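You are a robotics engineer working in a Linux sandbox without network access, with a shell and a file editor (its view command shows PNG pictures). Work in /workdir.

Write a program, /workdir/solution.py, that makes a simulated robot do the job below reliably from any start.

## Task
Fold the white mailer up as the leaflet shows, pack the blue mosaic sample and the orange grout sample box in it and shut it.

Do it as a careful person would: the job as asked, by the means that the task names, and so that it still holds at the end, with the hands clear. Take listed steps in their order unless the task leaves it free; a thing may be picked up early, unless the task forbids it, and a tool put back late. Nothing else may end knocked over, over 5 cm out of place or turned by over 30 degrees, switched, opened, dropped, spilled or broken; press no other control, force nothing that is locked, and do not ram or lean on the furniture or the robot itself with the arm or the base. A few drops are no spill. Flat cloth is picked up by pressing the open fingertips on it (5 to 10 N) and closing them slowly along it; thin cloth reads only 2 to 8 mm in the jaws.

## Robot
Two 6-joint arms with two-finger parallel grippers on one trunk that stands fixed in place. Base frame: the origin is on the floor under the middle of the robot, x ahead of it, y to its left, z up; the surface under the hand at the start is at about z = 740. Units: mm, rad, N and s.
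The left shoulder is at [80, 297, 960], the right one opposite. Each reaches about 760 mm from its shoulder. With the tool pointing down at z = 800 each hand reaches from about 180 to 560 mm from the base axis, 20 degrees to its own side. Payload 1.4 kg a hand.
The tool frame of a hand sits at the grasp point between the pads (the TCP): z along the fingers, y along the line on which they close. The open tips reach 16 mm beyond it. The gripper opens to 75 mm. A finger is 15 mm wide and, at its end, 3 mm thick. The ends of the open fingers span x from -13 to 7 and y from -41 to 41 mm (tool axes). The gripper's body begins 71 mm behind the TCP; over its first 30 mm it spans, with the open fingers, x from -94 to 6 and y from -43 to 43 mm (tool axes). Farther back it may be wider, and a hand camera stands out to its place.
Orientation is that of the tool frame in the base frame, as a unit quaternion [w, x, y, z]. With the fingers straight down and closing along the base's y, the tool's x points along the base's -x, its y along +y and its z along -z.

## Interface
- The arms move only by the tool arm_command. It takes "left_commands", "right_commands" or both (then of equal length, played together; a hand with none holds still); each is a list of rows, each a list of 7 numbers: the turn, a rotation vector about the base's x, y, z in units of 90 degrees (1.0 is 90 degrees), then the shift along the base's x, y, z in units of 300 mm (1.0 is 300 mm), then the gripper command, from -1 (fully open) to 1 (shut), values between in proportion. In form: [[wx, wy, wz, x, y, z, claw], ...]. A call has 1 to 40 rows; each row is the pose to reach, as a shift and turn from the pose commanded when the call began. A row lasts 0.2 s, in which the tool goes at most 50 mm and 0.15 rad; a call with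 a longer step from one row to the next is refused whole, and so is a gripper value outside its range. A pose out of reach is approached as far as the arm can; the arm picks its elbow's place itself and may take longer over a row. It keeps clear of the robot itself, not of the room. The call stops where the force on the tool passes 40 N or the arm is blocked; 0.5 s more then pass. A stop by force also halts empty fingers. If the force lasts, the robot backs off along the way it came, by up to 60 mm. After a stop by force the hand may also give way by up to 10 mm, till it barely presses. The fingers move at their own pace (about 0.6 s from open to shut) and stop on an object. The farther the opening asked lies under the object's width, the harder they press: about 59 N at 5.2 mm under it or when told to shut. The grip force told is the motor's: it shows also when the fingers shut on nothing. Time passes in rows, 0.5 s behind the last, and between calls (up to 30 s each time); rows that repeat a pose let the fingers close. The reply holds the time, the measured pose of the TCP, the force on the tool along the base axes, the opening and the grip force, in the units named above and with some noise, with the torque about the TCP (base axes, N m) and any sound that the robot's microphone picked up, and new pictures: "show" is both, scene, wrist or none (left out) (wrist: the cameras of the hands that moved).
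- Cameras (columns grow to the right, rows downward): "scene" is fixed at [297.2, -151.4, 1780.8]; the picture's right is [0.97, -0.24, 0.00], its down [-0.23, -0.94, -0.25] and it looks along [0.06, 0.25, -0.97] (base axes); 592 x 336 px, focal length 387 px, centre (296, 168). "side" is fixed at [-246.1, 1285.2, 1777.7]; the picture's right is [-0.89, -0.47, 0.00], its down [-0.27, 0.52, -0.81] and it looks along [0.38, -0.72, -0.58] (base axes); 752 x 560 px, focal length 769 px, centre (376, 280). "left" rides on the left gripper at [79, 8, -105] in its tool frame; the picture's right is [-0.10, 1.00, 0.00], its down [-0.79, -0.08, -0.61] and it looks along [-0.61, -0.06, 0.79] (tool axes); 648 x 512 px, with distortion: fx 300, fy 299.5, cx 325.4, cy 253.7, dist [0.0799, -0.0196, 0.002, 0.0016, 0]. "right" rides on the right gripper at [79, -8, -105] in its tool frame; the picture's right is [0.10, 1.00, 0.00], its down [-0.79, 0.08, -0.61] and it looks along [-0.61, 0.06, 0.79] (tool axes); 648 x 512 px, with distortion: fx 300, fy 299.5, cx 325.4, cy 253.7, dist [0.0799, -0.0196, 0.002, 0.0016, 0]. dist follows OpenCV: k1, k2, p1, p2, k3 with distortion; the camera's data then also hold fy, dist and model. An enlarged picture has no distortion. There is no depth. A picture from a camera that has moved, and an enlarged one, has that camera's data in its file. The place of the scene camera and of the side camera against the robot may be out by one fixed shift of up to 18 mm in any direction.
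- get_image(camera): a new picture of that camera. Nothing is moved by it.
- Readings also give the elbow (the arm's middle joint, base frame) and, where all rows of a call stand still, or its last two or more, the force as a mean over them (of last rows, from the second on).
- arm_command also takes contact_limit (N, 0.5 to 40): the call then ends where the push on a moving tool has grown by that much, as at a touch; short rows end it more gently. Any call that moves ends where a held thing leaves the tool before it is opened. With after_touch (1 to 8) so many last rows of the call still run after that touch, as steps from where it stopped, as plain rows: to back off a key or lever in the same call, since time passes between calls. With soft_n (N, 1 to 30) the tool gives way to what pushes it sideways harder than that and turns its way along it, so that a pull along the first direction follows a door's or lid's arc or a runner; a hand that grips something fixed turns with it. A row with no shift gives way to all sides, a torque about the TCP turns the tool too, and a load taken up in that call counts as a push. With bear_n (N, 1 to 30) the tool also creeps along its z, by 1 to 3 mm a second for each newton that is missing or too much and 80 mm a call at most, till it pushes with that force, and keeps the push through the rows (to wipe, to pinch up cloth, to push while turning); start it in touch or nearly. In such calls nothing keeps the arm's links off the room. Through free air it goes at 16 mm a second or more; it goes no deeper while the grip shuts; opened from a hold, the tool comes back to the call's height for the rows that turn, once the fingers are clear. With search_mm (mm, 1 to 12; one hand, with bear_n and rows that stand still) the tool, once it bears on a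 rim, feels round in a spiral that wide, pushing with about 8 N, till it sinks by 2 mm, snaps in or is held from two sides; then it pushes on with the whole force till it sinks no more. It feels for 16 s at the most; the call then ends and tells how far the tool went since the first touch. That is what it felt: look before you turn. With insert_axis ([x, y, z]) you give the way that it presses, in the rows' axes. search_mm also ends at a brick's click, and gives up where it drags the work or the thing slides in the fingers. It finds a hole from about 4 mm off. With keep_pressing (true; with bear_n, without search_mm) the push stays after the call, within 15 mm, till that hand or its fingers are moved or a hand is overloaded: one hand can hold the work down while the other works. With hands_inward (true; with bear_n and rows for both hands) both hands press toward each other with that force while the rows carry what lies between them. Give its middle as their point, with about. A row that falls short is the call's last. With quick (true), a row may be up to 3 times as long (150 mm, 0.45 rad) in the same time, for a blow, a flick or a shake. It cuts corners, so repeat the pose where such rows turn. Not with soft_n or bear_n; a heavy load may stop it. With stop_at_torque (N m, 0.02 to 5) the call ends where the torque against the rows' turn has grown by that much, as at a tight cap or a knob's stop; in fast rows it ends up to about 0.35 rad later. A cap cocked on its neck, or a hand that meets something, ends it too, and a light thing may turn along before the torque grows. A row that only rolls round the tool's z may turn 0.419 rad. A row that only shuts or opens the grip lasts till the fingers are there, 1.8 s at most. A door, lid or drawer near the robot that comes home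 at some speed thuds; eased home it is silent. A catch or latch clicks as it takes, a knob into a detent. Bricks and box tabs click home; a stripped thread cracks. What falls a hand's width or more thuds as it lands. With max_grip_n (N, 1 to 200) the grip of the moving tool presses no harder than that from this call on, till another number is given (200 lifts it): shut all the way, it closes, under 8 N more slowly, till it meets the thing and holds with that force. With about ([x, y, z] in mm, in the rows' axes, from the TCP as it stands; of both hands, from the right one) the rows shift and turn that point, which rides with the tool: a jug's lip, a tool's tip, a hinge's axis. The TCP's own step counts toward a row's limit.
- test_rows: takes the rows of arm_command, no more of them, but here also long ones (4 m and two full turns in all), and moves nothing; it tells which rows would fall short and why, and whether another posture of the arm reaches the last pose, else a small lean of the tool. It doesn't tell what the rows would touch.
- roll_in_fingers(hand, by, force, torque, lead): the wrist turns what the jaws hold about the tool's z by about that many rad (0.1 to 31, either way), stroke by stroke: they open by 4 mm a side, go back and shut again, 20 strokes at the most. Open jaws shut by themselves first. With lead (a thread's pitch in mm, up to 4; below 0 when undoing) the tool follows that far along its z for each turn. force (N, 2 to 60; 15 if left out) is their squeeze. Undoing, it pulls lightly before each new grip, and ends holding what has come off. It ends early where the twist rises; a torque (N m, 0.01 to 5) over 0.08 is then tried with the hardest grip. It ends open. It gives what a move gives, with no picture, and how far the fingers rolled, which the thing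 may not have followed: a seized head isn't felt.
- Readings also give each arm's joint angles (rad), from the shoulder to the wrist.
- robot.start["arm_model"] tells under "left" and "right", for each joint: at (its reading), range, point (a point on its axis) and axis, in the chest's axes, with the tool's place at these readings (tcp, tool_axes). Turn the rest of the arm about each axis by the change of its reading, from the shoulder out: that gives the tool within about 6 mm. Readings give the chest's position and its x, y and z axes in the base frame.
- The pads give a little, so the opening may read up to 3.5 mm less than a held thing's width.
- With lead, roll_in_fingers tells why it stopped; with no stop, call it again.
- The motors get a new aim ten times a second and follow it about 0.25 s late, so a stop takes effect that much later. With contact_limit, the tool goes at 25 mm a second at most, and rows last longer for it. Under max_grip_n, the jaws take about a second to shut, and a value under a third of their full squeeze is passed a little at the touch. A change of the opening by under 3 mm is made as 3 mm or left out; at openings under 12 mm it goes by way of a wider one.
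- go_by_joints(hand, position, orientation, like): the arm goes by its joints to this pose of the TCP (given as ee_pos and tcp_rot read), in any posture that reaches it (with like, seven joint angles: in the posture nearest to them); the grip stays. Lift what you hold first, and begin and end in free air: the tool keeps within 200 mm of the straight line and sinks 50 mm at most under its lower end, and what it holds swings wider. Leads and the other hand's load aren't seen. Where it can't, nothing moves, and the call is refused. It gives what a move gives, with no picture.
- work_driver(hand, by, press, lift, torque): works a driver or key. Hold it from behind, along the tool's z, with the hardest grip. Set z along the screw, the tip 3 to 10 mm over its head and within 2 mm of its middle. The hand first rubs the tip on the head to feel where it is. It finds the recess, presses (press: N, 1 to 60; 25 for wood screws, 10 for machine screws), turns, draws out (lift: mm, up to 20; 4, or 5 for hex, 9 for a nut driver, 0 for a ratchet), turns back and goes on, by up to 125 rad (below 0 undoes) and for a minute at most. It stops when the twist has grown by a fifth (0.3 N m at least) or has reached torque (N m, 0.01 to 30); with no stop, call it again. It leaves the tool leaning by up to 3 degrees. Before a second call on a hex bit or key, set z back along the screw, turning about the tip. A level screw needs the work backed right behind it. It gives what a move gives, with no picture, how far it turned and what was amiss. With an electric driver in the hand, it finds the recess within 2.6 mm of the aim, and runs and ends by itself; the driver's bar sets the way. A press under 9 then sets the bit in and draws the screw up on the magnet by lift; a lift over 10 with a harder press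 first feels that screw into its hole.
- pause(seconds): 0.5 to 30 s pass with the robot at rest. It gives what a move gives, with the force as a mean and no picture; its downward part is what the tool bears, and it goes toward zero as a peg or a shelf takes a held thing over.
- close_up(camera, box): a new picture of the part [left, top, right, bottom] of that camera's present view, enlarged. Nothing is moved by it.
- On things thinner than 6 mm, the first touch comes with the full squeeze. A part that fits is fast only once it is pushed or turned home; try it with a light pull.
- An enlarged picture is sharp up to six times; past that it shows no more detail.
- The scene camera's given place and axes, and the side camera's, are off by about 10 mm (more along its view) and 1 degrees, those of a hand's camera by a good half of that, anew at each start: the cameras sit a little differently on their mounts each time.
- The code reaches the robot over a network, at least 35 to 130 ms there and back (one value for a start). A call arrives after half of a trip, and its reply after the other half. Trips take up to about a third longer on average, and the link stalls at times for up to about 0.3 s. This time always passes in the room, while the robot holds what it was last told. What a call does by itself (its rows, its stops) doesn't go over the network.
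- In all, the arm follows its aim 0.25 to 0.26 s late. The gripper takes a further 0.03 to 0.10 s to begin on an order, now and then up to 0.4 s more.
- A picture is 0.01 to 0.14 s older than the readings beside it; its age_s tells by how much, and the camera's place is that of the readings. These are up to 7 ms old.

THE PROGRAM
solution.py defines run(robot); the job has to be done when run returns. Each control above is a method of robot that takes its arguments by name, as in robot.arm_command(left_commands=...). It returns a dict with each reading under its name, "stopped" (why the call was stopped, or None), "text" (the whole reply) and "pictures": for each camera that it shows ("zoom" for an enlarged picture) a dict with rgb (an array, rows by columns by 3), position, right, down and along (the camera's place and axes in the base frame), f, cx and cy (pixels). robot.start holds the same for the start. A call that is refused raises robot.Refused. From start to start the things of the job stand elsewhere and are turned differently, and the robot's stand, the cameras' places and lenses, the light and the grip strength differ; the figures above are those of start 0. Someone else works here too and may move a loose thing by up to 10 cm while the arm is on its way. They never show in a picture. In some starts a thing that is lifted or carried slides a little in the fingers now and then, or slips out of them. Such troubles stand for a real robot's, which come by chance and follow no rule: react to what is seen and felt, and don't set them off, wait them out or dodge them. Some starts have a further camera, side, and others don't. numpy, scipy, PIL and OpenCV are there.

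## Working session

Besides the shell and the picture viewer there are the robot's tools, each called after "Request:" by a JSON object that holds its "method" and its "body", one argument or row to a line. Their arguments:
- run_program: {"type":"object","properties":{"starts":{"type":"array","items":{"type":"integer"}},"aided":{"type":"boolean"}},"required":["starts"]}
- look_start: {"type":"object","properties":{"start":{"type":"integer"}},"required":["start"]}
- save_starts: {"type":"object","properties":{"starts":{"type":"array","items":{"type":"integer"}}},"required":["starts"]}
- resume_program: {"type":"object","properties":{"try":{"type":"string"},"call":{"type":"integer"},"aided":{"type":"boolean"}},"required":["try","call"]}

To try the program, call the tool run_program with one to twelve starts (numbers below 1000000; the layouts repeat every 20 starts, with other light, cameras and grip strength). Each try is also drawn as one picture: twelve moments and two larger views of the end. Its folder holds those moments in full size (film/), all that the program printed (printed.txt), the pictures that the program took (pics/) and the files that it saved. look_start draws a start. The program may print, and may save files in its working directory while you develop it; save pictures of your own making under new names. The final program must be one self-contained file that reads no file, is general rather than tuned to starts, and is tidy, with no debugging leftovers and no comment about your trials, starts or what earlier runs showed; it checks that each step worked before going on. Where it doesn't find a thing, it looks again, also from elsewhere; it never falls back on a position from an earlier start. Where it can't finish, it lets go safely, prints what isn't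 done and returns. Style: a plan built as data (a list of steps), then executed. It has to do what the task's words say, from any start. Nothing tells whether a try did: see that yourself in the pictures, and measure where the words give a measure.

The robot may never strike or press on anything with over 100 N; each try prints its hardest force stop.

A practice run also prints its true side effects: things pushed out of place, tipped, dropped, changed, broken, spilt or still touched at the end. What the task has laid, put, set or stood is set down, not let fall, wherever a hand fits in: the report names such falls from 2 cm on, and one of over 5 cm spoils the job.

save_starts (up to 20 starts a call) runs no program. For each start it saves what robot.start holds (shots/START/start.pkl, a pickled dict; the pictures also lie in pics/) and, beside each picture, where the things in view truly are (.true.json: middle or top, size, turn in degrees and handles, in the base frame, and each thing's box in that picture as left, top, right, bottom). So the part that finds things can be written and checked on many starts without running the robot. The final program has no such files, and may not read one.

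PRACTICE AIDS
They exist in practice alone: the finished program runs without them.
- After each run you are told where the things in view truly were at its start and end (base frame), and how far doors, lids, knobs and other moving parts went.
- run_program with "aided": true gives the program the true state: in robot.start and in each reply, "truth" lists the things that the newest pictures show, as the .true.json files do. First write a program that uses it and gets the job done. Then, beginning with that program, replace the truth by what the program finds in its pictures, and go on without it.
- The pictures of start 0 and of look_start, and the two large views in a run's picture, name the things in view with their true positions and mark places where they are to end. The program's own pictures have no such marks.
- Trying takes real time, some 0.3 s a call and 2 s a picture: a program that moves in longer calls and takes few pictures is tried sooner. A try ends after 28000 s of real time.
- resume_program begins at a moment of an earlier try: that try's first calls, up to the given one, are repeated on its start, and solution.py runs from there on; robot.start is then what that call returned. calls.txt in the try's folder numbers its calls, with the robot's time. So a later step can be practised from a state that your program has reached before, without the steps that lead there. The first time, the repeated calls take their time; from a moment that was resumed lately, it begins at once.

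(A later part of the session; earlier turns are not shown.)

```bash
cd /workdir/dev; cat box.py job.py eyes.py
```

```text
# ---------------------------------------------------------------- the mailer as hinged panels

def mailer_panels():
    """name: (parent, a point of its crease, the way from the crease to its far edge, outline on the flat blank)."""
    def band(a, b, half):
        return [(a, -half), (b, -half), (b, half), (a, half)]

    panels = {"floor": (None, (0, 0), (1, 0), band(-64, 64, 103)),
              "front": ("floor", (-64, 0), (-1, 0), band(-126.7, -64, 100)),
              "back": ("floor", (64, 0), (1, 0), band(64, 127, 100)),
              "lid": ("back", (127, 0), (1, 0), band(127, 251, 92)),
              "flap": ("lid", (251, 0), (1, 0), [(251, -87.5), (296, -87.5), (309.5, -73), (309.5, 73), (296, 87.5), (251, 87.5)])}
    ear = [(67.3, 100), (125, 100), (122.5, 135), (110.2, 159.5), (67.3, 159.5)]
    wing = [(129.5, 92), (245, 92), (227.5, 146), (183, 146), (165.8, 136.3), (147.5, 122.6), (135.2, 109.5)]
    for side, s in (("left", 1), ("right", -1)):
        for name, parent, crease, outline in (
                ("front ear", "front", 100, [(-x, y) for x, y in ear]), ("back ear", "back", 100, ear), ("wing", "lid", 92, wing),
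                ("outer", "floor", 103, [(-65.5, 103), (65.5, 103), (65.5, 166), (-65.5, 166)]),
                ("top", side + " outer", 166, [(-62, 166), (62, 166), (62, 173), (-62, 173)]),
                ("inner", side + " top", 173, [(-61.5, 173), (61.5, 173), (58.2, 233.6), (-58.2, 233.6)])):
            panels[side + " " + name] = (parent, (0, s * crease), (0, s), [(x, s * y) for x, y in outline])
    return panels


PANELS = mailer_panels()
CARD = 3.0
UP, DOWN = vec(0, 0, 1), vec(0, 0, -1)


def folded(angles):
    """Each panel's turn and shift from the flat blank, in the mailer's frame."""
    frames = {"floor": (np.eye(3), np.zeros(3))}
    for name, (parent, point, way, _) in PANELS.items():
        if parent:
            R0, t0 = frames[parent]
            R, p = rot(cross(vec(*way, 0), UP) * math.radians(angles.get(name, 0))), vec(*point, 1.5)
            frames[name] = R0 @ R, t0 + R0 @ (p - R @ p)
    return frames


def half_planes(outline):
    P = np.array(outline, float)
    N = (np.roll(P, -1, 0) - P)[:, ::-1] * [1, -1]
    N *= np.sign(((P - P.mean(0)) * N).sum(1))[:, None] / np.linalg.norm(N, axis=1)[:, None]
    return N, (N * P).sum(1)


BORDERS = {name: half_planes(panel[3]) for name, panel in PANELS.items()}


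def panel_distance(name, frame_, points):
    Q = (points - frame_[1]) @ frame_[0]
    N, d = BORDERS[name]
    beside, above = (Q[:, :2] @ N.T - d).max(1), np.abs(Q[:, 2] - 1.5) - 1.5
    return np.hypot(np.maximum(beside, 0), np.maximum(above, 0)) + np.minimum(np.maximum(beside, above), 0)


# ---------------------------------------------------------------- the robot as balls

def beads(a, b, radius, count):
    return np.column_stack([np.linspace(a, b, count), np.full(count, radius)])


def finger_balls():
    balls = []
    for depth in (1.5, 4, 7, 10, 14, 18, 23, 28, 34, 41, 49, 58, 68):
        r = np.interp(depth, (0, 16, 36, 56, 66), (3, 6, 12, 22, 27)) / 2
        back = np.interp(depth, (0, 16, 36, 51, 66), (-6, -20, -41, -58, -96))
        balls.append(beads((back + r, r, -depth), (6 - r, r, -depth), r, math.ceil((6 - back) / r / 1.7)))
    return np.vstack(balls)


FINGER = finger_balls()
PALM = np.vstack([beads((-82, y, -96), (-6, y, -96), 14, 5) for y in (-30, -10, 10, 30)]
                 + [beads((-44, 0, -125), (-44, 0, -200), 29, 5), beads((0, 0, -134), (65, 0, -134), 7, 6)])


def fingers(gap):
    finger = FINGER + [0, gap / 2, 0, 0]
    return np.vstack([finger, finger * [1, -1, 1, 1]])


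def arm_balls(side, q, gap):
    """Balls (x, y, z, radius) that fill the hand and the arm; the two fingers come first."""
    tip, R, P, A = chain(side, q)
    tool = np.vstack([fingers(gap), PALM, [85, 8 if side == "left" else -8, -134, 22]])
    tool[:, :3] = tip + tool[:, :3] @ R.T
    return np.vstack([tool, beads(P[4] - 20 * A[4], P[4] + 65 * A[4], 30, 5),
                      beads(P[3], 0.6 * P[3] + 0.4 * P[4] + 40 * A[4], 32, 3), beads(P[3], P[2], 32, 9)])


def block_distance(points, low, high):
    d = np.maximum(vec(*low) - points, points - vec(*high))
    return np.linalg.norm(np.maximum(d, 0), axis=1) + np.minimum(d.max(1), 0)


def trunk_room(balls, wrist=15):
    return block_distance(balls[:, :3], (-100, -450, 795), (160, 450, 860)) - balls[:, 3] - np.where(balls[:, 3] < 30, 15, wrist)


def off_trunk(side, q, jaws, wrist):
    """The aim that is eased, as by a push from the trunk, so far that the robot accepts it."""
    for _ in range(30):
        balls = arm_balls(side, q, jaws)
        room = trunk_room(balls, wrist)
        k = np.argmin(room)
        if room[k] > 1:
            break
        way = unit(vec(10, 0, 0) + np.maximum(balls[k, :3] - (160, 450, 860), 0))
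        slope = np.array([(arm_balls(side, q + e, jaws)[k, :3] - balls[k, :3]) @ way for e in 1e-3 * np.eye(6)]) / 1e-3
        q = q + min(1.5 - room[k], 10) * slope / STIFFNESS / (slope @ (slope / STIFFNESS))
    return q


class Mailer:
    """Where the mailer lies (x, y, heading), how far each crease is folded, and how far its left side is tilted up."""

    def __init__(self, place, angles=(), tilt=0.0):
        self.place, self.angles, self.tilt = np.array(place, float), {**dict.fromkeys(PANELS, 0.0), **dict(angles)}, tilt

    def but(self, angles=(), **changes):
        return Mailer(**{**vars(self), **changes, "angles": {**self.angles, **dict(angles)}})

    def way(self, *v):
        return rz(self.place[2]) @ vec(*v)

    def at(self, *p):
        return vec(*self.place[:2], TABLE) + self.way(*p)

    def locate(self, point):
        return (point - self.at(0, 0, 0)) @ rz(self.place[2])

    def axes(self, x, y, spin):
        """Tool axes: the wrist leans x degrees toward the lid and y to the left; the camera is turned by spin from the lid's side."""
        return rz(self.place[2]) @ ry(x) @ rx(-y) @ frame(DOWN, (cosd(spin), sind(spin), 0))

    def frames(self):
        B, T, edge = rz(self.place[2]), rx(self.tilt), vec(0, -103 * np.sign(self.tilt), 1.5)
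        return {name: (B @ T @ R, self.at(*(edge + T @ (t - edge)))) for name, (R, t) in folded(self.angles).items()}


class Crease:
    """Places and tool axes round a panel's crease; angles count from the panel lying flat."""

    def __init__(self, mailer, name):
        parent, point, way, outline = PANELS[name]
        R, t = mailer.frames()[parent]
        self.width = ((np.array(outline) - point) @ way).max()
        self.stiffness = np.ptp(np.array(outline) @ np.abs(way[::-1])) * 0.0218
        self.origin, self.out, self.up = R @ vec(*point, 1.5) + t, R @ vec(*way, 0), R[:, 2]
        self.along = R @ vec(abs(way[1]), abs(way[0]), 0)

    def ray(self, angle):
        return self.out * cosd(angle) + self.up * sind(angle)

    def at(self, along, radius, angle=0, above=0):
        return self.origin + along * self.along + radius * self.ray(angle) + above * self.ray(angle + 90)

    def axes(self, roll, lean, flip):
        """Jaws across the crease: square to a panel at the angle roll, leaning along the crease."""
        y, z = flip * self.ray(roll), -cosd(lean) * self.ray(roll + 90) - sind(lean) * self.along
        return np.column_stack([cross(y, z), y, z])

    def locate(self, point):
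        d = point - self.origin
        return d @ self.along, d @ self.out, d @ self.up

    def angle_of(self, way):
        return (math.degrees(math.atan2(way @ self.up, way @ self.out)) + 90) % 360 - 90


# ---------------------------------------------------------------- moving among the things

OTHER = {"left": "right", "right": "left"}
SIGN = {"left": 1, "right": -1, "back": 1, "front": -1}
PARK = {"left": vec(0.9, -0.1, 1.5, 1.3, 0, 0), "right": vec(-0.9, -0.1, 1.5, 1.3, 0, 0)}
DEPTH = np.r_[-FINGER[:, 2], -FINGER[:, 2], np.full(len(PALM) + 18, 200.0)]
NO_PUSH = np.zeros(6)


def wrench(*loads):
    """The push of forces that act at offsets from the middle of the fingertips."""
    return np.r_[sum(f for _, f in loads), sum(cross(r, f) for r, f in loads)]


class Mover(Rig):
    """The robot with what it knows of the things on the table and of what its hands hold."""

    def __init__(self, robot):
        super().__init__(robot)
        self.mailer, self.samples, self.leaflet, self.board = Mailer((370, 130, 0)), {}, math.inf, None
        self.held = self.flap_hold = self.load = None
        self.dice = np.random.default_rng(0)

    def balls(self, side, q=None, jaws=None):
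        hand = self.hands[side]
        q = hand.q if q is None else q
        return arm_balls(side, q + hand.drift(q, hand.error), hand.gap if jaws is None else jaws)

    def rooms(self, side, q, jaws, frames, other, touching=()):
        """The room that each ball of an arm has to each thing."""
        balls = self.balls(side, q, jaws)
        P, r = balls[:, :3], balls[:, 3]
        rooms = {"table": P[:, 2] - TABLE - r,
                 "trunk": trunk_room(balls),
                 "leaflet": (self.leaflet - P[:, 0]) * 0.8 + (P[:, 2] - TABLE) * 0.6 - r}
        if self.board is not None:
            rooms["samples"] = block_distance(P, self.board - (90, 70, 50), self.board + (90, 70, 0)) - r
        if other is not None:
            rooms["other arm"] = (cdist(P, other[:, :3]) - other[:, 3]).min(1) - r - 15
        rooms.update({name: panel_distance(name, frame_, P) - r for name, frame_ in frames.items()})
        return {name: room + 1000 * (DEPTH < 200) if name in touching else room for name, room in rooms.items()}

    def margin(self, side, tip, R, jaws, mailer, touching=(), other=None):
        """How safely a hand can work in this pose, in mm; parts near the fingertips need less room."""
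        q = self.hands[side].posture(tip, R)
        if slack(q) < 0:
            return -100 + 100 * max(slack(q), -1), "reach"
        scale, deep = np.clip(80 / DEPTH, 1, 4), DEPTH > 12
        rooms = self.rooms(side, q, jaws, mailer.frames(), other, touching)
        bend = math.pi + math.atan2(60, 245) - q[2], q[2] - 0.6
        return min((100 * min(slack(q), *bend), "reach"), *(((room * scale)[deep].min(), name) for name, room in rooms.items()))

    def choose(self, side, options, poses, touching=(), enough=18):
        """The first option whose poses (tip, axes, jaws, mailer) leave enough room, else the roomiest."""
        best, other = (-1e9, None, None), self.balls(OTHER[side])
        for option in options:
            worst = (1e9, None)
            for pose in poses(*option):
                worst = min(worst, self.margin(side, *pose, touching, other))
                if worst[0] <= best[0]:
                    break
            if worst[0] > best[0]:
                best = (*worst, option)
            if best[0] >= enough:
                break
        if best[0] < -6:
            raise Trouble("the %s hand has no room to work (%s)" % (side, best[1]))
        self.chosen = best  #dev
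        return best[2]

    def route(self, side, goal, jaws):
        """Postures that lead to the goal through free air."""
        hand, frames, other = self.hands[side], self.mailer.frames(), self.balls(OTHER[side])
        reach = vec(450, 450, 400, 260, 190, 110)

        def room(q):
            return min(r.min() for r in self.rooms(side, q, jaws, frames, other).values())

        def length(a, b):
            return np.linalg.norm((b - a) * reach)

        ends = [(q, room(q) - 2) for q in (hand.q, goal)]

        def free(a, b, wanted):
            t, total = 0.0, length(a, b) + 1e-6
            while t < 1:
                q = a + t * (b - a)
                spare = room(q) - min(wanted, *(r + 0.03 * length(q, end) for end, r in ends))
                if spare < 0:
                    return False
                t += max(8, 0.8 * spare) / total
            return True

        for wanted in (28, 18, 10):
            if free(hand.q, goal, wanted):
                return [goal]
            shares, spreads = self.dice.uniform(-0.1, 1.1, (260, 1)), self.dice.uniform(0.1, 0.7, (260, 1))
            vias = hand.q + shares * (goal - hand.q) + spreads * (self.dice.normal(size=(260, 6)) * 0.6 + (0, -0.4, -0.5, 0, 0, 0))
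            vias = sorted(np.clip(vias, Q_MIN + 0.15, Q_MAX - 0.15), key=lambda q: length(hand.q, q) + length(q, goal))
            firsts, lasts = [], []
            for q in (q for q in vias if q[2] > 0.7 and room(q) > wanted):
                first, last = free(hand.q, q, wanted), free(q, goal, wanted)
                if first and last:
                    return [q, goal]
                for way in [[q, b] for b in lasts[:6] if first] + [[a, q] for a in firsts[:6] if last]:
                    if free(*way, wanted):
                        return way + [goal]
                firsts, lasts = firsts + [q] * first, lasts + [q] * last
        raise Trouble("the %s hand finds no free way" % side)

    def fly(self, side, tip, R, jaws, **options):
        q = self.hands[side].posture(tip, R)
        if slack(q) < 0:
            raise Trouble("the %s hand cannot reach %s" % (side, np.round(tip)))
        self.swing(side, self.route(side, q, max(jaws, self.hands[side].gap)), jaws, **options)
        self.hands[side].goal = tip, R

    def is_parked(self, side):
        return np.abs(self.hands[side].q - PARK[side]).max() < 0.1

    def park(self, side):
        if not self.is_parked(side):
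            self.swing(side, self.route(side, PARK[side], self.hands[side].gap))

    def go(self, side, *stops, **options):
        self.move({side: stops}, **options)

    def wait(self, seconds):
        self.call("pause", seconds=seconds)

    def let_go(self, side, jaws, back):
        """Opens the jaws where they stand and draws the hand back by that vector."""
        self.anchor(side)
        self.go(side, (None, None, jaws, NO_PUSH), rest=2)
        hand = self.hands[side]
        tip, R = hand.goal
        ends = [(tip + back, rot(share * cross(R[:, 2], DOWN)) @ R) for share in (0, 0.15, 0.3, 0.5)]
        self.go(side, next((end for end in ends if slack(hand.posture(*end)) > 0.03), (tip + back / 3, R)), step=20, rest=0)

    def withdraw(self, side):
        """Takes the hand off whatever it touches and parks it; a sample in it is set down first."""
        hand = self.hands[side]
        if self.load and self.load[0] == side and not hand.is_free():
            self.anchor(side)
            self.touch(side, DOWN, 150, step=3)
        rooms = self.rooms(side, hand.q, hand.gap, self.mailer.frames(), None)
        if not hand.is_free() or min(room.min() for room in rooms.values()) < 15:
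            self.let_go(side, min(hand.gap + 14 * (hand.gap > 0.8), WIDE), 70 * unit(0.5 * UP - hand.pose()[1][:, 2]))
        self.forget(side)
        self.park(side)

    def forget(self, side):
        """Notes that this hand holds nothing any more."""
        self.held, self.flap_hold, self.load = (None if hold and hold[0] == side else hold for hold in (self.held, self.flap_hold, self.load))

    def carry(self, side, name):
        """Notes how the hand holds a wall, so that its readings tell where the mailer is."""
        (tip, R), (F, t) = self.hands[side].pose(), self.mailer.frames()[name]
        self.held = side, name, R.T @ F, R.T @ (t - tip)

    def feel(self):
        """Updates the mailer's place from the hand that holds it."""
        side, name, F, t = self.held
        tip, R = self.hands[side].pose()
        _, point, way, _ = PANELS[name]
        F, t, hinge, along = R @ F, tip + R @ t, vec(*point, 1.5), cross(UP, vec(*way, 0))
        heading = math.degrees(math.atan2(cross(along, F @ along)[2], along @ F @ along))
        place = vec(*(F @ hinge + t - rz(heading) @ hinge)[:2], heading)
        angle = Crease(Mailer(place), name).angle_of(F @ vec(*way, 0))
        self.mailer = self.mailer.but({name: angle} if name == "front" else {}, place=place)
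        return self.mailer

    def holding(self, mailer, press=0.0):
        """The holding hand's stop for that state of the mailer, bearing on the wall's foot with press."""
        _, name, F0, t0 = self.held
        (F, t), crease = mailer.frames()[name], Crease(mailer, name)
        R = F @ F0.T
        tip = t - R @ t0
        spring = cross(crease.out, UP) * crease.stiffness * 40 * (name == "front")
        return tip, R, None, wrench((crease.at(0.7 * crease.locate(tip)[0], 0) - tip, press * DOWN)) + np.r_[0, 0, 0, spring]


# ---------------------------------------------------------------- looking

class Bench(Mover):
    """Keeps what is known of the things up to date from the pictures."""

    def __init__(self, robot):
        super().__init__(robot)
        self.cameras = {name: pic for name, pic in robot.start["pictures"].items() if name not in SHOULDER}
        self.corrections, self.attempt = {}, 0

    def covers(self, own=None):
        return np.vstack([cover(s, h.q + h.drift(h.q, h.error), h.gap, 2 if s == own else 7) for s, h in self.hands.items()])

    def view(self, name, pic):
        """A picture just taken by that camera, as a view."""
        if name in SHOULDER:
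            return View(pic, *self.hands[name].camera(), self.covers(name), 1.2)
        shift, turn = self.corrections.get(name, (0, np.eye(3)))
        return View(pic, pic["position"] + shift, turn @ axes_of(pic), self.covers(), 2 if name in self.corrections else 4, dark_parts(pic))

    def wrist_view(self, side):
        return self.view(side, self.call("get_image", camera=side)["pictures"][side])

    def fixed_view(self, name, point, span):
        """An enlarged view that takes in so many mm round the point."""
        whole = self.view(name, self.cameras[name])
        half = whole.size / 2 * min(1, whole.pic["f"] * span / np.linalg.norm(point - whole.eye) / whole.size.min())
        middle = np.clip(whole.pixels(point), half, whole.size - half)
        box = [int(v) for v in (*(middle - half), *(middle + half))]
        return self.view(name, self.call("close_up", camera=name, box=box)["pictures"]["zoom"])

    def vantage(self, side, target, rate, far=265):
        """Takes a free hand to where its camera has the view of the target that rate(view) likes best."""
        hand, other, options = self.hands[side], self.balls(OTHER[side]), []
        offset, lens = hand.lens(hand.error)
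        for around, slant, roll, share in self.dice.uniform((0, 0, 0, 0.85), (360, 45, 360, 1.15), (600, 4)):
            way = rz(around) @ ry(slant) @ UP
            eye, R = target + way * far * share, frame(-way, (cosd(roll), sind(roll), 0)) @ ry(14.5)
            tip = eye - R @ offset
            if len(options) < 25 and R[2, 2] < -0.6 and self.margin(side, tip, R, hand.gap, self.mailer, (), other)[0] > 22:
                q = hand.posture(tip, R)
                balls = np.vstack([cover(side, q + hand.drift(q, hand.error), hand.gap, 2), other])
                options.append((rate(View(hand.pic, eye, R @ lens, balls, 1.2)), tip, R))
        if not options:
            raise Trouble("the %s hand finds no place to look from" % side)
        self.fly(side, *max(options, key=lambda option: option[0])[1:], hand.gap)
        return self.wrist_view(side)

    def inspect(self, side, fit, limits):
        """A view from where the doubts that are too great shrink most."""
        def rate(view):
            _, _, _, J = BLANK.leverage(view, fit.state)
            information = fit.information + BLANK.information(view, J, np.full(len(J), 0.3))[0]
            return -(np.diag(np.linalg.inv(information)) / limits ** 2).sum()

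        return self.vantage(side, mailer_of(fit.state).at(15, 0, 60), rate)

    def look(self, expect=(), moved=4.0, visits=(0, 2), rivals=()):
        """Finds the mailer anew; expect holds the likely angles of the creases that were just worked, rivals other such sets.

        A free hand goes to look from nearby while the pictures leave a doubt; visits are the least and the most times for that."""
        known = self.feel() if self.held else self.mailer
        doubted = [name for name in expect if not name.endswith("top")]
        limits = vec(2.5, 2.5, 1, *[4.5 if name in doubted else math.inf for name in NAMES[1:]])
        free = sorted((side for side, hand in self.hands.items() if hand.is_free()), key=self.is_parked)
        views = [self.fixed_view(name, self.mailer.at(40, 0, 70), 480) for name in self.corrections]
        views += [self.wrist_view(side) for side in free + ([self.load[0]] if self.load else []) if not self.is_parked(side)]
        for visit in range(visits[1] + 1):
            fit = max((BLANK.explain(views, state_of(known.but(angles)), moved, doubted) for angles in (expect, *rivals)), key=lambda fit: fit.merit)
            if not free or visit == visits[1] or (visit >= visits[0] and fit.seen(least=40) and (fit.doubt < limits).all()):
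                break
            views.append(self.inspect(free[0], fit, limits))
        self.looked(views, state_of(known.but(expect)), moved, expect, fit)  #dev
        self.mailer = mailer_of(fit.state) if fit.seen(least=25) else known.but(expect)
        if self.held:
            self.carry(*self.held[:2])
        elif free and visits[1] and not fit.seen(least=25):
            raise Trouble("the mailer is not seen")

    def approach(self, side, tip, R, jaws, **options):
        """Flies to a pose by the mailer and makes sure that it still lies where it was."""
        self.fly(side, tip, R, jaws, **options)
        if not self.held:
            before = self.mailer.place
            self.look(visits=(0, 0))
            if np.linalg.norm((self.mailer.place - before) * (1, 1, 2)) > 12:
                raise Trouble("the mailer has been moved")

    def seek_sample(self, side, name, middle):
        """Seeks a sample round that point, and then farther off."""
        kind = SAMPLES[name]
        kind.screen = self.mailer
        for shift in (0, 0, -150, 150):
            target = middle + vec(0, shift, 0)
            views = [self.vantage(side, target, lambda view: -np.linalg.norm((view.eye - target)[:2]), 340)]
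            fit = kind.search(views + [self.fixed_view(camera, target, 450) for camera in self.corrections], target)
            self.spotted(name, views, target, fit)  #dev
            if fit.seen(least=45, share=0.6):
                self.samples[name] = fit.state
                return
        raise Trouble("the %s is not seen" % name)

    def spot_sample(self, side, name, prior):
        """Where the hand's camera shows a sample that should be near the prior; or None."""
        kind, view = SAMPLES[name], self.wrist_view(side)
        kind.screen = self.mailer
        fit = kind.fit([view], prior, 15, 8)
        self.spotted(name, [view], prior, fit)  #dev
        return fit.state if fit.seen(least=18, share=0.5) else None


# ---------------------------------------------------------------- getting to know the scene

def blank_in(view, near, moved):
    """Where the flat blank seems to lie in this view; or None."""
    fit = BLANK.fit([view], state_of(Mailer(near)), moved)
    return fit.state[:3] if fit.seen(least=60, share=0.5) else None


def has_moved(view, place):
    """Whether the view shows the flat blank clearly elsewhere."""
    near = BLANK.fit([view], state_of(Mailer(place)), 1)
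    far = near if near.seen(share=0.6) else BLANK.fit([view], state_of(Mailer(place)), 45)
    return far.seen(least=40, share=0.5) and far.merit > near.merit + 15 and np.abs(far.state[:3] - place).max() > 4


def find_blank(bench):
    """Seeks the blank with the fixed cameras, then with the hands' cameras."""
    middle = bench.mailer.at(0, 0, 0)
    for name in [*bench.cameras, *SHOULDER]:
        if name in SHOULDER:
            view = bench.vantage(name, middle, lambda view: -np.linalg.norm((view.eye - middle)[:2]), 380)
            bench.park(name)
        else:
            view = bench.fixed_view(name, middle, 900)
        place = blank_in(view, bench.mailer.place, 90)
        if place is not None:
            return place
    raise Trouble("the flat mailer is not seen")


def pose_over_blank(bench, side):
    """A pose, chosen by chance, from which the hand's camera sees much of the blank."""
    mailer, (offset, lens) = bench.mailer, bench.hands[side].mount
    for x, y, z, pitch, lean, roll in bench.dice.uniform((-90, -130, 65, -40, -35, -100), (90, 130, 125, 25, 35, 100), (3000, 6)):
        tip = mailer.at(x, y, z)
        bearing = math.degrees(math.atan2(*(tip - SHOULDER[side])[1::-1]))
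        R = rz(bearing) @ ry(pitch) @ rx(lean) @ rz(roll) @ frame(DOWN, (-1, 0, 0))
        eye, along = tip + R @ offset, R @ lens[:, 2]
        hit = mailer.locate(eye + along * (TABLE - eye[2]) / along[2])
        if along[2] < -0.65 and abs(hit[1]) < 150 and -90 < hit[0] < 200 and bench.margin(side, tip, R, WIDE, mailer)[0] > 15:
            return tip, R
    raise Trouble("the %s hand cannot get over the blank" % side)


def calibrate(bench, _):
    """Finds the blank and learns from its outline how the arms' readings and the cameras' places err."""
    for side in SHOULDER:
        bench.park(side)
    first = find_blank(bench)
    bench.mailer, bench.corrections = Mailer(first), {}
    if math.isinf(bench.leaflet):
        bench.leaflet = max(bench.mailer.at(319, y, 0)[0] for y in (-80, 80))
    shots, watched = {}, blank_in(bench.fixed_view("scene", bench.mailer.at(90, 0, 0), 620), first, 20)
    for side in ("right", "left"):
        for _ in range(20):
            bench.fly(side, *pose_over_blank(bench, side), WIDE)
            if watched is not None and has_moved(bench.fixed_view("scene", bench.mailer.at(90, 0, 0), 620), watched):
                raise Trouble("the blank has been moved")
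            view = bench.wrist_view(side)
            view.doubt = 8
            seeming = BLANK.home_in([view], state_of(bench.mailer), 60 if len(shots.get(side, ())) < 3 else 20, 8)
            shot = shot_of(bench.hands[side], view.pic, seeming)
            if shot:
                shots.setdefault(side, []).append(shot)
                bench.mailer = Mailer(adjust(bench, shots, bench.mailer.place))
            bench.shot(side, shot)  #dev
            if len(shots.get(side, ())) == 8:
                break
        else:
            raise Trouble("the %s camera does not see the blank" % side)
        bench.park(side)
    bench.leaflet += bench.mailer.place[0] - first[0]
    for name in bench.cameras:
        view = bench.fixed_view(name, bench.mailer.at(90, 0, 0), 620)
        seeming = blank_in(view, bench.mailer.place, 25)
        if seeming is not None:
            bench.corrections[name] = correction(view.pic, seeming, bench.mailer.place)
    bench.look()


def find_samples(bench, side):
    for name in SAMPLES:
        bench.seek_sample(side, name, vec(380, 190 * SIGN[side], TABLE + 10))
    bench.board = np.mean([state[[0, 1, 3]] for state in bench.samples.values()], 0) + 20 * UP
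```

```bash
cd /workdir/dev; cat folds.py
```

```text
# ---------------------------------------------------------------- folding

FLIPS = (1, -1)
PIN = 12.0


def jaw(crease, roll, inner, gap):
    """The middle of the fingertips when the one on the crease's inner side stands at inner."""
    return inner + crease.ray(roll) * gap / 2


def pinch_ear(bench, side, wall):
    """Lifts the wall's ear off the table: one fingertip pins the card, the other bears on the ear's edge."""
    name, along, slant, top = "%s %s ear" % (side, wall), 90 * SIGN[wall], -2.5, 34
    hand, crease, behind = bench.hands[side], Crease(bench.mailer, name), (-3, -1.5, -4.5)[bench.attempt % 3]
    if bench.mailer.angles[name] > 9:
        return
    lean, flip = bench.choose(side, product((0, -10, 10, -20, 20), FLIPS), lambda lean, flip: [
        (jaw(crease, a, crease.at(along, -3, 0, 3), 66), crease.axes(a, lean, flip), 66, bench.mailer) for a in (slant, top)], PANELS)

    def stop(inner, roll, gap, jaws=None, pin=0.0, rest=0.0, pull=0.0):
        half = crease.ray(roll) * gap / 2
        return inner + half, crease.axes(roll, lean, flip), jaws, wrench((-half, pin * DOWN), (half, rest * DOWN - pull * crease.out))

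    def inner():
        return hand.pose()[0] - crease.ray(slant) * hand.gap / 2

    bench.approach(side, *stop(crease.at(along, behind, 0, 45), slant, 66)[:2], 66, max_grip_n=200)
    crease = Crease(bench.mailer, name)
    bench.go(side, stop(crease.at(along, behind, 0, 9), slant, 66))
    bench.settle(side, within=0.8)
    if not bench.touch(side, DOWN, 15, 4):
        raise Trouble("the blank was not felt")
    bench.go(side, stop(inner(), slant, 66, None, 22, 3))
    while hand.grip < 2 and hand.jaws > 55:
        bench.go(side, (None, None, hand.jaws - 3.2), rest=3)
    bench.go(side, (None, None, None, stop(inner(), slant, 62, None, 24, 2, 6)[3]))
    if hand.grip < 10:
        bench.go(side, (None, None, hand.jaws - 3.2), rest=3)
    bench.note("squeeze", side)  #dev
    pivot = inner()
    bench.go(side, *[stop(pivot, a, hand.gap, None, 22, -0.5, 6) for a in range(1, top + 1, 3)], turn=1.6)
    bench.note("rolled", side)  #dev
    bench.wait(3)
    bench.let_go(side, WIDE, 40 * crease.ray(top + 60))
    bench.look({name: 17})
    if bench.mailer.angles[name] < 9:
        raise Trouble("the ear did not come up")


def raise_wall(bench, side, wall, top, place):
    """Takes the raised ear by its edges and turns the wall up with it; on the way the blank slides to place."""
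    pinch_ear(bench, side, wall)
    hand, along, slant, start = bench.hands[side], 127 * SIGN[side], -3.0, bench.mailer
    now, far = max(0, start.angles[wall]), max(0, place[0] - start.place[0]) * (wall == "back")
    carry = 22 + far / 7
    share = [(slant, 0), (12, 0), (22, 0.3 if far > 40 else 0), (carry + 1, 1), (top, 1)]
    course = [(a, np.interp(a, *zip(*share))) for a in np.arange(slant, 22, 4)]
    course += [(np.interp(t, [s for _, s in share[2:4]], [22, carry + 1]), t) for t in np.linspace(share[2][1], 1, 8)]
    course += [(a, 1) for a in np.linspace(carry + 1, top, 8)[1:]]
    course = [(now + slant, 0)] + [(a, t) for a, t in course if a > now + slant + 1]

    def stage(roll, t):
        mailer = start.but({wall: roll - slant}, place=start.place + t * (place - start.place))
        return Crease(mailer, wall), mailer

    def poses(lean, flip):
        for roll, t in course[::-4] + course[:1]:
            crease, mailer = stage(roll, t)
            yield crease.at(along, 33, roll - slant, 3), crease.axes(roll, lean, flip), 56, mailer

    lean, flip = bench.choose(side, product((0, 10, -10, 20, -20), FLIPS), poses,
                              (wall, "%s %s ear" % (side, wall), side + " outer", side + " wing"))
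    crease = Crease(start, wall)
    bench.approach(side, crease.at(along, 32, now, 55), crease.axes(now + slant, lean, flip), 70)
    start, crease = bench.mailer, Crease(bench.mailer, wall)
    bench.go(side, (crease.at(along, 32, now, 9), crease.axes(now + slant, lean, flip)))
    bench.settle(side)
    if not bench.touch(side, -crease.ray(now + 90), 15, 4):
        raise Trouble("the blank was not felt")
    height = (hand.pose()[0] - crease.origin) @ crease.ray(now + 90)
    bench.go(side, (crease.at(along, 32.5, now, height), crease.axes(now + slant, lean, flip), 0, 3 * DOWN), rest=3, max_grip_n=50)
    bench.note("edge grip", side)  #dev
    if not 51 < hand.gap < 58.5:
        raise Trouble("the ear is not between the fingers")
    radius, height = ((hand.pose()[0] - crease.origin) @ crease.ray(now + a) for a in (0, 90))
    stops = []
    for roll, t in course[1:]:
        crease, _ = stage(roll, t)
        stops.append((crease.at(along, radius, roll - slant, height), crease.axes(roll, lean, flip), None,
                      wrench((-30 * crease.ray(roll), (1.5 + 4 * max(0, roll - carry) / 40) * DOWN))))
    bench.go(side, *stops, step=8, turn=3)
    bench.settle(side, within=2)
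    bench.note("raised", side)  #dev
    bench.mailer = stage(top, 1)[1]
    bench.look({wall: top + 2}, 12)
    if bench.mailer.angles[wall] < 0.8 * top:
        raise Trouble("the %s wall did not come up" % wall)


def stand_off(bench, side):
    """The hand lets go of what it may hold and backs off a little."""
    hand = bench.hands[side]
    if not hand.is_free():
        bench.let_go(side, min(hand.gap + 20, WIDE), 50 * unit(0.25 * UP - hand.pose()[1][:, 2]))
    bench.forget(side)


def pin_floor(bench, side):
    """Holds the floor down with the fingertips."""
    mailer = bench.mailer
    spot = mailer.at(-25, 10, CARD)
    option = bench.choose(side, product((-25, -15, -35), (15, 30), (180, 225)), lambda *option: [
        (spot, mailer.axes(*option), 0, mailer.but({"back": a})) for a in (mailer.angles["back"], 108)], ("floor",))
    bench.fly(side, spot + 40 * UP, mailer.axes(*option), 0)
    bench.go(side, (spot + 5 * UP,), (spot, None, None, 15 * DOWN), step=20)


WING_GRIPS = [(-106, 103, -69), (-106, 96, -74), (-100, 112, -79), (-100, 103, -74), (-108, 110, -72), (-100, 100, -72)]


def bend_back_wall(bench, side):
    """Takes the lid by its wing and bends the back wall so far over that it stands upright by itself afterwards."""
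    hand, helper, now = bench.hands[side], OTHER[side], bench.mailer.angles["back"]
    crease = Crease(bench.mailer, "back")
    along, radius, lean = bench.choose(side, WING_GRIPS, lambda along, radius, lean: [
        (crease.at(along, radius, a), crease.axes(a - 90, lean, -1), CARD, bench.mailer.but({"back": a})) for a in (now, 149)],
        ("lid", "right wing"), 14)
    tip, R = crease.at(along, radius, now), crease.axes(now - 90, lean, -1)
    bench.fly(side, tip - 62 * R[:, 2], R, 34)
    bench.go(side, (tip,), step=20)
    bench.settle(side)
    bench.go(side, (None, None, 0), rest=3, max_grip_n=200)
    bench.note("wing grip", side)  #dev
    if hand.gap < 1:
        raise Trouble("the wing is not between the fingers")
    along, *way = crease.locate(hand.pose()[0])
    radius = math.hypot(*way)
    stand_off(bench, helper)
    pin_floor(bench, helper)
    bench.look({"back": now - 3}, 8)
    crease = Crease(bench.mailer, "back")

    def stop(angle, torque, lid=0):
        hinge, across = crease.at(-90, 63, angle), torque / 63
        tip = crease.at(along, 63, angle) + (radius - 63) * crease.ray(angle + lid)
        down = np.interp(angle, (70, 95, 110, 130, 150), (1, 6, 2 * across, 0.9 * across, 0.45 * across))
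        return tip, crease.axes(angle + lid - 90, lean, -1), None, wrench((hinge - tip, across * crease.ray(angle + 90) - down * crease.ray(angle)))

    def bending(angle):
        return 1.75 * angle + 75 + 38 * max(0, angle - 136)

    def bend(*angles):
        for angle in (a for a in angles if a > now):
            bench.go(side, stop(angle, bending(angle)), step=10, turn=4)

    bend(62, 75, 90, 104)
    bench.let_go(helper, 0, bench.mailer.way(-50, 130, 60))
    bench.park(helper)
    bend(115, 127, 138)
    with suppress(Trouble):
        bend(144, 149)
        bench.wait(6)
    bench.truth("held", ["scene"])  #dev
    bench.go(side, *[stop(a, 4.4 * (a - 88), -5 * (a < 95)) for a in range(140, 89, -10)], step=10, turn=4)
    bench.note("back", side); bench.truth("", ["scene"])  #dev
    bench.let_go(side, 30, -62 * hand.pose()[1][:, 2])
    bench.mailer = bench.mailer.but({"left back ear": -18, "right back ear": -18})
    bench.look({"back": 87, "lid": -2}, 6)
    if bench.mailer.angles["back"] < 79:
        raise Trouble("the back wall does not stay up")


def take_wall(bench, side, place=None):
    """Takes the front wall over by its faces and stands it upright, with the floor at place."""
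    hand, mailer = bench.hands[side], bench.mailer
    crease, now = Crease(mailer, "front"), mailer.angles["front"]
    along, lean, flip = bench.choose(side, product((-68, -62), (-40, -30, -50), FLIPS), lambda along, lean, flip: [
        (crease.at(along, 36, a) - back * crease.axes(a - 90, lean, flip)[:, 2], crease.axes(a - 90, lean, flip), jaws, mailer.but({"front": a}))
        for a, jaws, back in [(now, 28, 0), (now, 28, 50), (90, CARD, 0)]], ("front", "right front ear"), 11)
    tip, R = crease.at(along, 36, now), crease.axes(now - 90, lean, flip)
    bench.fly(side, tip - 50 * R[:, 2], R, 28)
    bench.go(side, (tip,), step=20)
    bench.settle(side)
    bench.go(side, (None, None, 0), rest=3, max_grip_n=50)
    bench.note("face grip", side)  #dev
    if hand.gap < 1:
        raise Trouble("the front wall is not between the fingers")
    tip, R = hand.goal = hand.pose()
    now = crease.angle_of(R[:, 1] * np.sign(R[:, 1] @ crease.ray(now + 90))) - 90
    shift = -(tip - crease.origin) @ crease.ray(now + 90) / sind(now)
    bench.mailer = mailer.but({"front": now}, place=mailer.place + shift * crease.out * (1, 1, 0))
    bench.carry(side, "front")
    bench.go(side, bench.holding(bench.mailer, 3))
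    stand_off(bench, OTHER[side])
    bench.note("taken %.0f shift %.1f" % (now, shift), side)  #dev
    slide(bench, side, place or bench.mailer.place, 89)


def slide(bench, side, place, angle=None):
    """Slides the floor to place while the held front wall turns to that angle; then bears down so that the floor stays there."""
    start = bench.feel()
    hand, first = bench.hands[side], start.angles["front"]
    stages = [start.but({"front": first + t * ((angle or first) - first)}, place=start.place + t * (place - start.place)) for t in np.linspace(0, 1, 9)]
    bench.go(side, *[bench.holding(stage, 3) for stage in stages], step=12, turn=4)
    bench.settle(side, within=2)
    for _ in range(3):
        height = hand.pose()[0][2]
        hand.goal, hand.way = (hand.pose()[0], hand.goal[1]), np.zeros(6)
        bench.go(side, (None, None, None, bench.holding(stages[-1], PIN)[3]))
        if hand.pose()[0][2] > height - 1.5:
            break
    hand.goal = hand.pose()[0], hand.goal[1]
    bench.note("pinned", side)  #dev
    bench.look()
    if hand.gap < 1 or np.linalg.norm((bench.mailer.place - place) * (1, 1, 2)) > 30:
        raise Trouble("the mailer did not slide along")


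def tip_on(mailer, name, along, radius, R):
    """Where the shut fingertips stand when they touch the panel's outer face there."""
    crease, angle = Crease(mailer, name), mailer.angles[name]
    way, balls = crease.ray(angle + 90), fingers(0)
    balls = balls[balls[:, 2] > -5]
    return crease.at(along, radius, angle, -CARD / 2) - way * (balls[:, :3] @ R.T @ way + balls[:, 3]).max()


def folding(mailer, name, lever):
    """The force that folds the panel on, at that distance from its crease."""
    crease, angle = Crease(mailer, name), mailer.angles[name]
    return crease.ray(angle + 90) * crease.stiffness * (0.4 * max(angle, 0) + 17) / lever


EAR_LEANS = {"left back ear": {0: (-10, 32, 247), 105: (-15, 30, 247), 150: (-42, 30, 247)},
             "left front ear": {0: (12, 30, 265)},
             "right back ear": {0: (5, -58, 190), 105: (-45, -45, 135), 145: (-45, -30, 112)},
             "right front ear": {0: (-25, -45, 270), 105: (0, -45, 247), 145: (0, -32, 228)}}


def fold_ear(bench, side, wall):
    """Pushes an ear in by its foot, so far that it springs back only to square."""
    mailer, name = bench.feel(), "%s %s ear" % (side, wall)
    first, leans = mailer.angles[name], EAR_LEANS[name]

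    def stop(angle, *change):
        stage = mailer.but({name: angle})
        R = mailer.axes(*[np.interp(angle, list(leans), lean) + c for lean, c in zip(zip(*leans.values()), change)])
        height = np.interp(angle, (0, 95, 150), (17, 27, 14))
        return tip_on(stage, name, SIGN[wall] * (64 + height), 42, R), R, 0, folding(stage, name, 42), stage

    def entry(*change):
        tip, R = stop(first, *change)[:2]
        tip = tip - 11 * Crease(mailer, name).ray(first + 90)
        return tip - 50 * R[:, 2], tip, R

    angles = [first + 10] + [a for a in (35, 60, 85, 105, 122, 138, 150, 155) if a > first + 15]
    change = bench.choose(side, product((0, 7, -7), (0, 7, -7), (0, 12, -12)), lambda *change: [
        (tip, R, 0, stage) for tip, R, _, _, stage in (stop(a, *change) for a in angles[::-1])]
        + [(tip, entry(*change)[2], 0, mailer) for tip in entry(*change)[:2]], (name,), 14)
    above, behind, R = entry(*change)
    bench.fly(side, above, R, 0)
    bench.go(side, (behind,), step=20, rest=0)
    bench.track(side, [stop(a, *change)[:4] for a in angles], 2, step=12)
    bench.truth("ear", ["scene"])  #dev
    bench.wait(5)
    bench.go(side, *[(*stop(a, *change)[:3], NO_PUSH) for a in (135, 115, 95)], step=12, rest=0)
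    bench.let_go(side, 0, -75 * stop(95, *change)[1][:, 2])
    bench.look({name: 91, "back": 82} if name == "left back ear" else {name: 91})
    if bench.mailer.angles[name] < 72:
        raise Trouble("the %s does not stay in" % name)


def stand_back_wall(bench, side):
    """Presses the folded back ear down by its top edge, which draws the back wall upright."""
    name, mailer = side + " back ear", bench.feel()
    first, last = (Crease(mailer.but({"back": a}), name).at(123, 28, mailer.angles[name]) for a in (mailer.angles["back"], 93))
    R = mailer.axes(*bench.choose(side, product((-20, -27), (0, 8), (270, 260)), lambda *option: [
        (last, mailer.axes(*option), 0, mailer.but({"back": 93}))], (name,), 14))
    bench.fly(side, first + 25 * UP, R, 0)
    bench.go(side, (first + 4 * UP,), step=20)
    bench.settle(side)
    bench.go(side, (first, None, None, DOWN), (last, None, None, mailer.way(-1.2, 0, -3)), step=4, rest=2)
    bench.note("stood", side); bench.truth("stood", ["scene"])  #dev
    bench.let_go(side, 0, mailer.way(-12, 0, 40))
    bench.look({"back": 89})
    if bench.mailer.angles["back"] < 79:
        raise Trouble("the back wall does not stand upright")


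def roll_side(bench, side):
    """Gets under the tilted side and sweeps it up; then one finger backs the outer wall and the other rolls the inner wall in.

    A side that was rolled before and has sprung open is taken between the fingers at once."""
    holder, s = OTHER[side], SIGN[side]
    parts = outer, top, inner, *_ = [side + " " + name for name in ("outer", "top", "inner", "front ear", "back ear")]
    risen, curled = bench.mailer.angles[outer], min(bench.mailer.angles[top] + bench.mailer.angles[inner], 150)
    sprung = risen > 30 and curled > 75

    def stop(rise, curl, along, lean, flip):
        share = np.interp(curl, (0, 24, 111, 158, 180), (0, 12, 99, 99, 67))
        stage = bench.mailer.but({outer: rise, top: share, inner: curl - share}, tilt=0)
        crease = Crease(stage, outer)
        upper = Crease(stage, inner).at(along, np.interp(curl, (100, 150), (41, 47)), curl - share, -3.5)
        if curl < 50:
            roll, gap, backing = -56, np.interp(rise, (30, 80), (0, 70)), 0
            force = unit(folding(stage, inner, 1)) * np.linalg.norm(folding(stage, outer, 100))
        else:
            out, up = ((upper - crease.origin) @ crease.ray(a) for a in (rise - 90, rise))
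            roll = np.interp(curl, (125, 155, 180), (0, 9, 5)) - math.degrees(math.atan2(max(0, up - 38), 3 - out))
            gap = (3 - out) / cosd(roll) + max(0, sind(roll)) * (64 - up) - CARD
            force = unit(folding(stage, inner, 1)) * np.interp(curl, (50, 110, 160), (1.8, 3.3, 3.8))
            roll, backing = roll + rise - 90, np.interp(curl, (50, 140), (1.5, 3.5))
        half = crease.ray(roll) * (gap + CARD) / 2
        push = wrench((-half, force), (half, -backing * crease.ray(rise - 90)))
        return upper + half, crease.axes(roll, lean, flip), gap, push, stage

    def entry(along, lean, flip):
        if sprung:
            tip, R, gap, _, _ = stop(risen, curled, along, lean, flip)
            return [(tip - back * R[:, 2], R, min(gap + 20, WIDE)) for back in (60, 0)]
        return [(Crease(flat, outer).at(along, out, 0, up), Crease(flat, outer).axes(-56, lean, flip), 0)
                for out, up in ((160, 60), (140, 37), (99, 35))]

    course = [(rise, curled if sprung else 0.3 * rise) for rise in (28, 41, 54, 66, 78, 90) if rise > risen or rise == 90]
    course += [(90, curl) for curl in (40, 55, 70, 85, 100, 115, 130, 145, 158) if curl > course[-1][1]]
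    flat, tilt = bench.feel(), 0 if risen > 20 else 13 * s
    bench.go(holder, bench.holding(flat), bench.holding(flat.but(tilt=tilt)), step=5, turn=2)
    bench.settle(holder)
    flat = bench.feel()
    option = bench.choose(side, product((-8, -2), (-29, -33, -36), (s,)), lambda *option: [(*pose, flat) for pose in entry(*option)] + [
        (tip, R, gap, stage) for tip, R, gap, _, stage in (stop(*key, *option) for key in course[::-2])], parts, 14)
    bench.mailer = flat.but(tilt=tilt)
    bench.fly(side, *entry(*option)[0])
    bench.go(side, *entry(*option)[1:], step=12, rest=0)
    bench.truth("under", ["scene"])  #dev
    bench.mailer = flat
    bench.move({holder: [bench.holding(flat), bench.holding(flat, PIN)], side: [(None, None, None, UP)]}, step=5, turn=2)
    bench.feel()
    bench.track(side, [stop(*key, *option)[:4] for key in course], 2, step=12)
    tip, R, _, _, stage = stop(90, 180, *option)
    bench.mailer = stage.but({top: 69, inner: 111})
    bench.go(side, (tip, R, 0, NO_PUSH), step=20, rest=5, max_grip_n=20)
    clamp(bench, side, (200, 200), 11.5)


def clamp(bench, side, forces, width):
    """Squeezes the rolled wall, harder each time, till its foot has slid home."""
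    for force in forces:
        bench.go(side, (None, None, 0), rest=6, max_grip_n=force)
        bench.note("clamp %d" % force, side); bench.truth("", ["scene"])  #dev
        if 5 < bench.hands[side].gap < width:
            return
    raise Trouble("the %s inner wall is not down" % side)


def seat_side(bench, side):
    """Presses the rolled wall down with the palm, while the jaws keep its tabs over their slots, till both tabs have clicked."""
    hand = bench.hands[side]
    crease = Crease(bench.mailer, side + " outer")

    def stop(along, height, lean=-47, force=0, jaws=None):
        push = wrench((48 * UP - 62 * crease.along, force * (DOWN + 0.25 * crease.along)))
        return crease.at(along, crease.locate(hand.pose()[0])[1], 0, height), crease.axes(0, lean, SIGN[side]), jaws, push

    def press(force, jaws=None):
        along, _, height = crease.locate(hand.pose()[0])
        bench.go(side, stop(np.clip(along, 18, 26), np.clip(height, 16, 22) - 1, -47, force, jaws), step=10, turn=4, rest=2)
        bench.note("press %d" % force, side); bench.truth("", ["scene"])  #dev

    def seat():
        bench.go(side, (None, None, 15, NO_PUSH), max_grip_n=200)
        bench.track(side, [stop(8, 28, -37), stop(17, 30, -44), stop(22, 28)], 4, step=10, turn=4)
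        bench.note("over", side)  #dev
        bench.go(side, stop(22, 19, -47, 5), step=3, rest=2)
        bench.note("palm", side); bench.truth("", ["scene"])  #dev
        if bench.clicks < 2:
            press(1)
            clamp(bench, side, (6, 20, 200), 10.5)
            for force in (10, 15, 20):
                press(force)
        for force in (19, 23, 26, 29):
            if bench.clicks < 2 or force < 25:
                press(force, 16)
        press(1)
        return bench.clicks >= 2

    for _ in range(4):
        with suppress(Halt):
            if seat():
                bench.mailer = bench.mailer.but({"front": 89, "back": 89, side + " top": 90, side + " inner": 90,
                                                 side + " front ear": 90, side + " back ear": 90})
                return
    raise Trouble("the %s tabs do not click" % side)


def note_side_grip(bench, side):
    """The jaws have squared that side wall; their readings tell where the mailer is."""
    bench.anchor(side)
    tip, R = bench.hands[side].goal
    across = R[:, 1] * np.sign(R[:, 1] @ bench.mailer.way(0, 1, 0))
    heading = math.degrees(math.atan2(-across[0], across[1]))
    foot = rz(heading) @ vec(bench.mailer.locate(tip)[0], SIGN[side] * 99.6, 0)
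    bench.mailer = bench.mailer.but(place=(*(tip - foot)[:2], heading))
    bench.carry(side, side + " outer")
    bench.note("holds", side); bench.truth("holds", ["scene"])  #dev


def straddle(bench, side):
    """Brings the open jaws down over a standing side wall; the wrist leans away from the lid."""
    def pose(lean, back):
        crease = Crease(bench.mailer, side + " outer")
        R = crease.axes(0, lean, SIGN[side])
        return crease.at(-3, -3.4, 0, 29) - back * R[:, 2], R, 36

    lean, = bench.choose(side, product((-32, -26, -18, -8)), lambda lean: [(*pose(lean, back), bench.mailer) for back in (0, 60)],
                         [side + " " + name for name in ("outer", "top", "inner", "front ear", "back ear")], 3)
    bench.approach(side, *pose(lean, 60))
    bench.go(side, pose(lean, 0), step=15)
    bench.settle(side)


def grip_side(bench, side):
    bench.go(side, (None, None, 0), rest=4, max_grip_n=200)
    if not 5 < bench.hands[side].gap < 13:
        raise Trouble("the %s wall is not between the fingers" % side)


def take_side(bench, side):
    """Takes a finished side wall from above."""
    straddle(bench, side)
    grip_side(bench, side)
    note_side_grip(bench, side)


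def fold_side(bench, side):
    """Folds a side wall up and over its ears and locks it; the hand stays astride it."""
    parts = [side + " " + name for name in ("outer", "top", "inner")]
    if not bench.attempt:
        bench.clicks = 0
    elif bench.clicks < 2:
        upright, *rivals = (dict(zip(parts, angles)) for angles in ((90, 70, 110), (52, 55, 64), (40, 55, 90), (40, 8, 15), (3, 2, 2)))
        for visits in ((1, 1), (0, 2)):
            bench.look(upright, 4, visits, rivals)
    if bench.mailer.angles[parts[0]] > 80:
        bench.mailer = bench.mailer.but(zip(parts, (90, 80, 100)))
        straddle(bench, side)
    else:
        roll_side(bench, side)
    seat_side(bench, side)


def shift_grip(bench, side, lean, height):
    """Grips the side wall that the jaws stand astride anew, with the wrist leaning away from the lid by that much."""
    hand, crease = bench.hands[side], Crease(bench.mailer, side + " outer")
    across = crease.locate(hand.pose()[0])[1]
    bench.go(side, (*hand.pose(), None, NO_PUSH), (None, None, 26), max_grip_n=200)
    bench.go(side, (crease.at(-4, across, 0, height), crease.axes(0, lean, SIGN[side])), step=10, turn=4)
    bench.settle(side, within=2)
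    grip_side(bench, side)


def hold_side(bench, side):
    """Leaves the mailer to the hand that has just folded that side; the other hand lets go."""
    if bench.attempt:
        straddle(bench, side)
    shift_grip(bench, side, -28, 25)
    release(bench, OTHER[side])
    note_side_grip(bench, side)


def lean_back(bench, side):
    """Holds the side wall so that the wrist is clear of the tuck flap's way."""
    shift_grip(bench, side, -38, 34)
    note_side_grip(bench, side)
    slide(bench, side, bench.mailer.place)


def release(bench, side):
    """Lets go of a wall and takes the hand out of the way."""
    hand = bench.hands[side]
    if not bench.is_parked(side):
        bench.go(side, (*hand.pose(), None, NO_PUSH), rest=0, max_grip_n=200)
        bench.let_go(side, 28, 80 * unit(0.7 * UP - hand.pose()[1][:, 2]))
    bench.forget(side)
```

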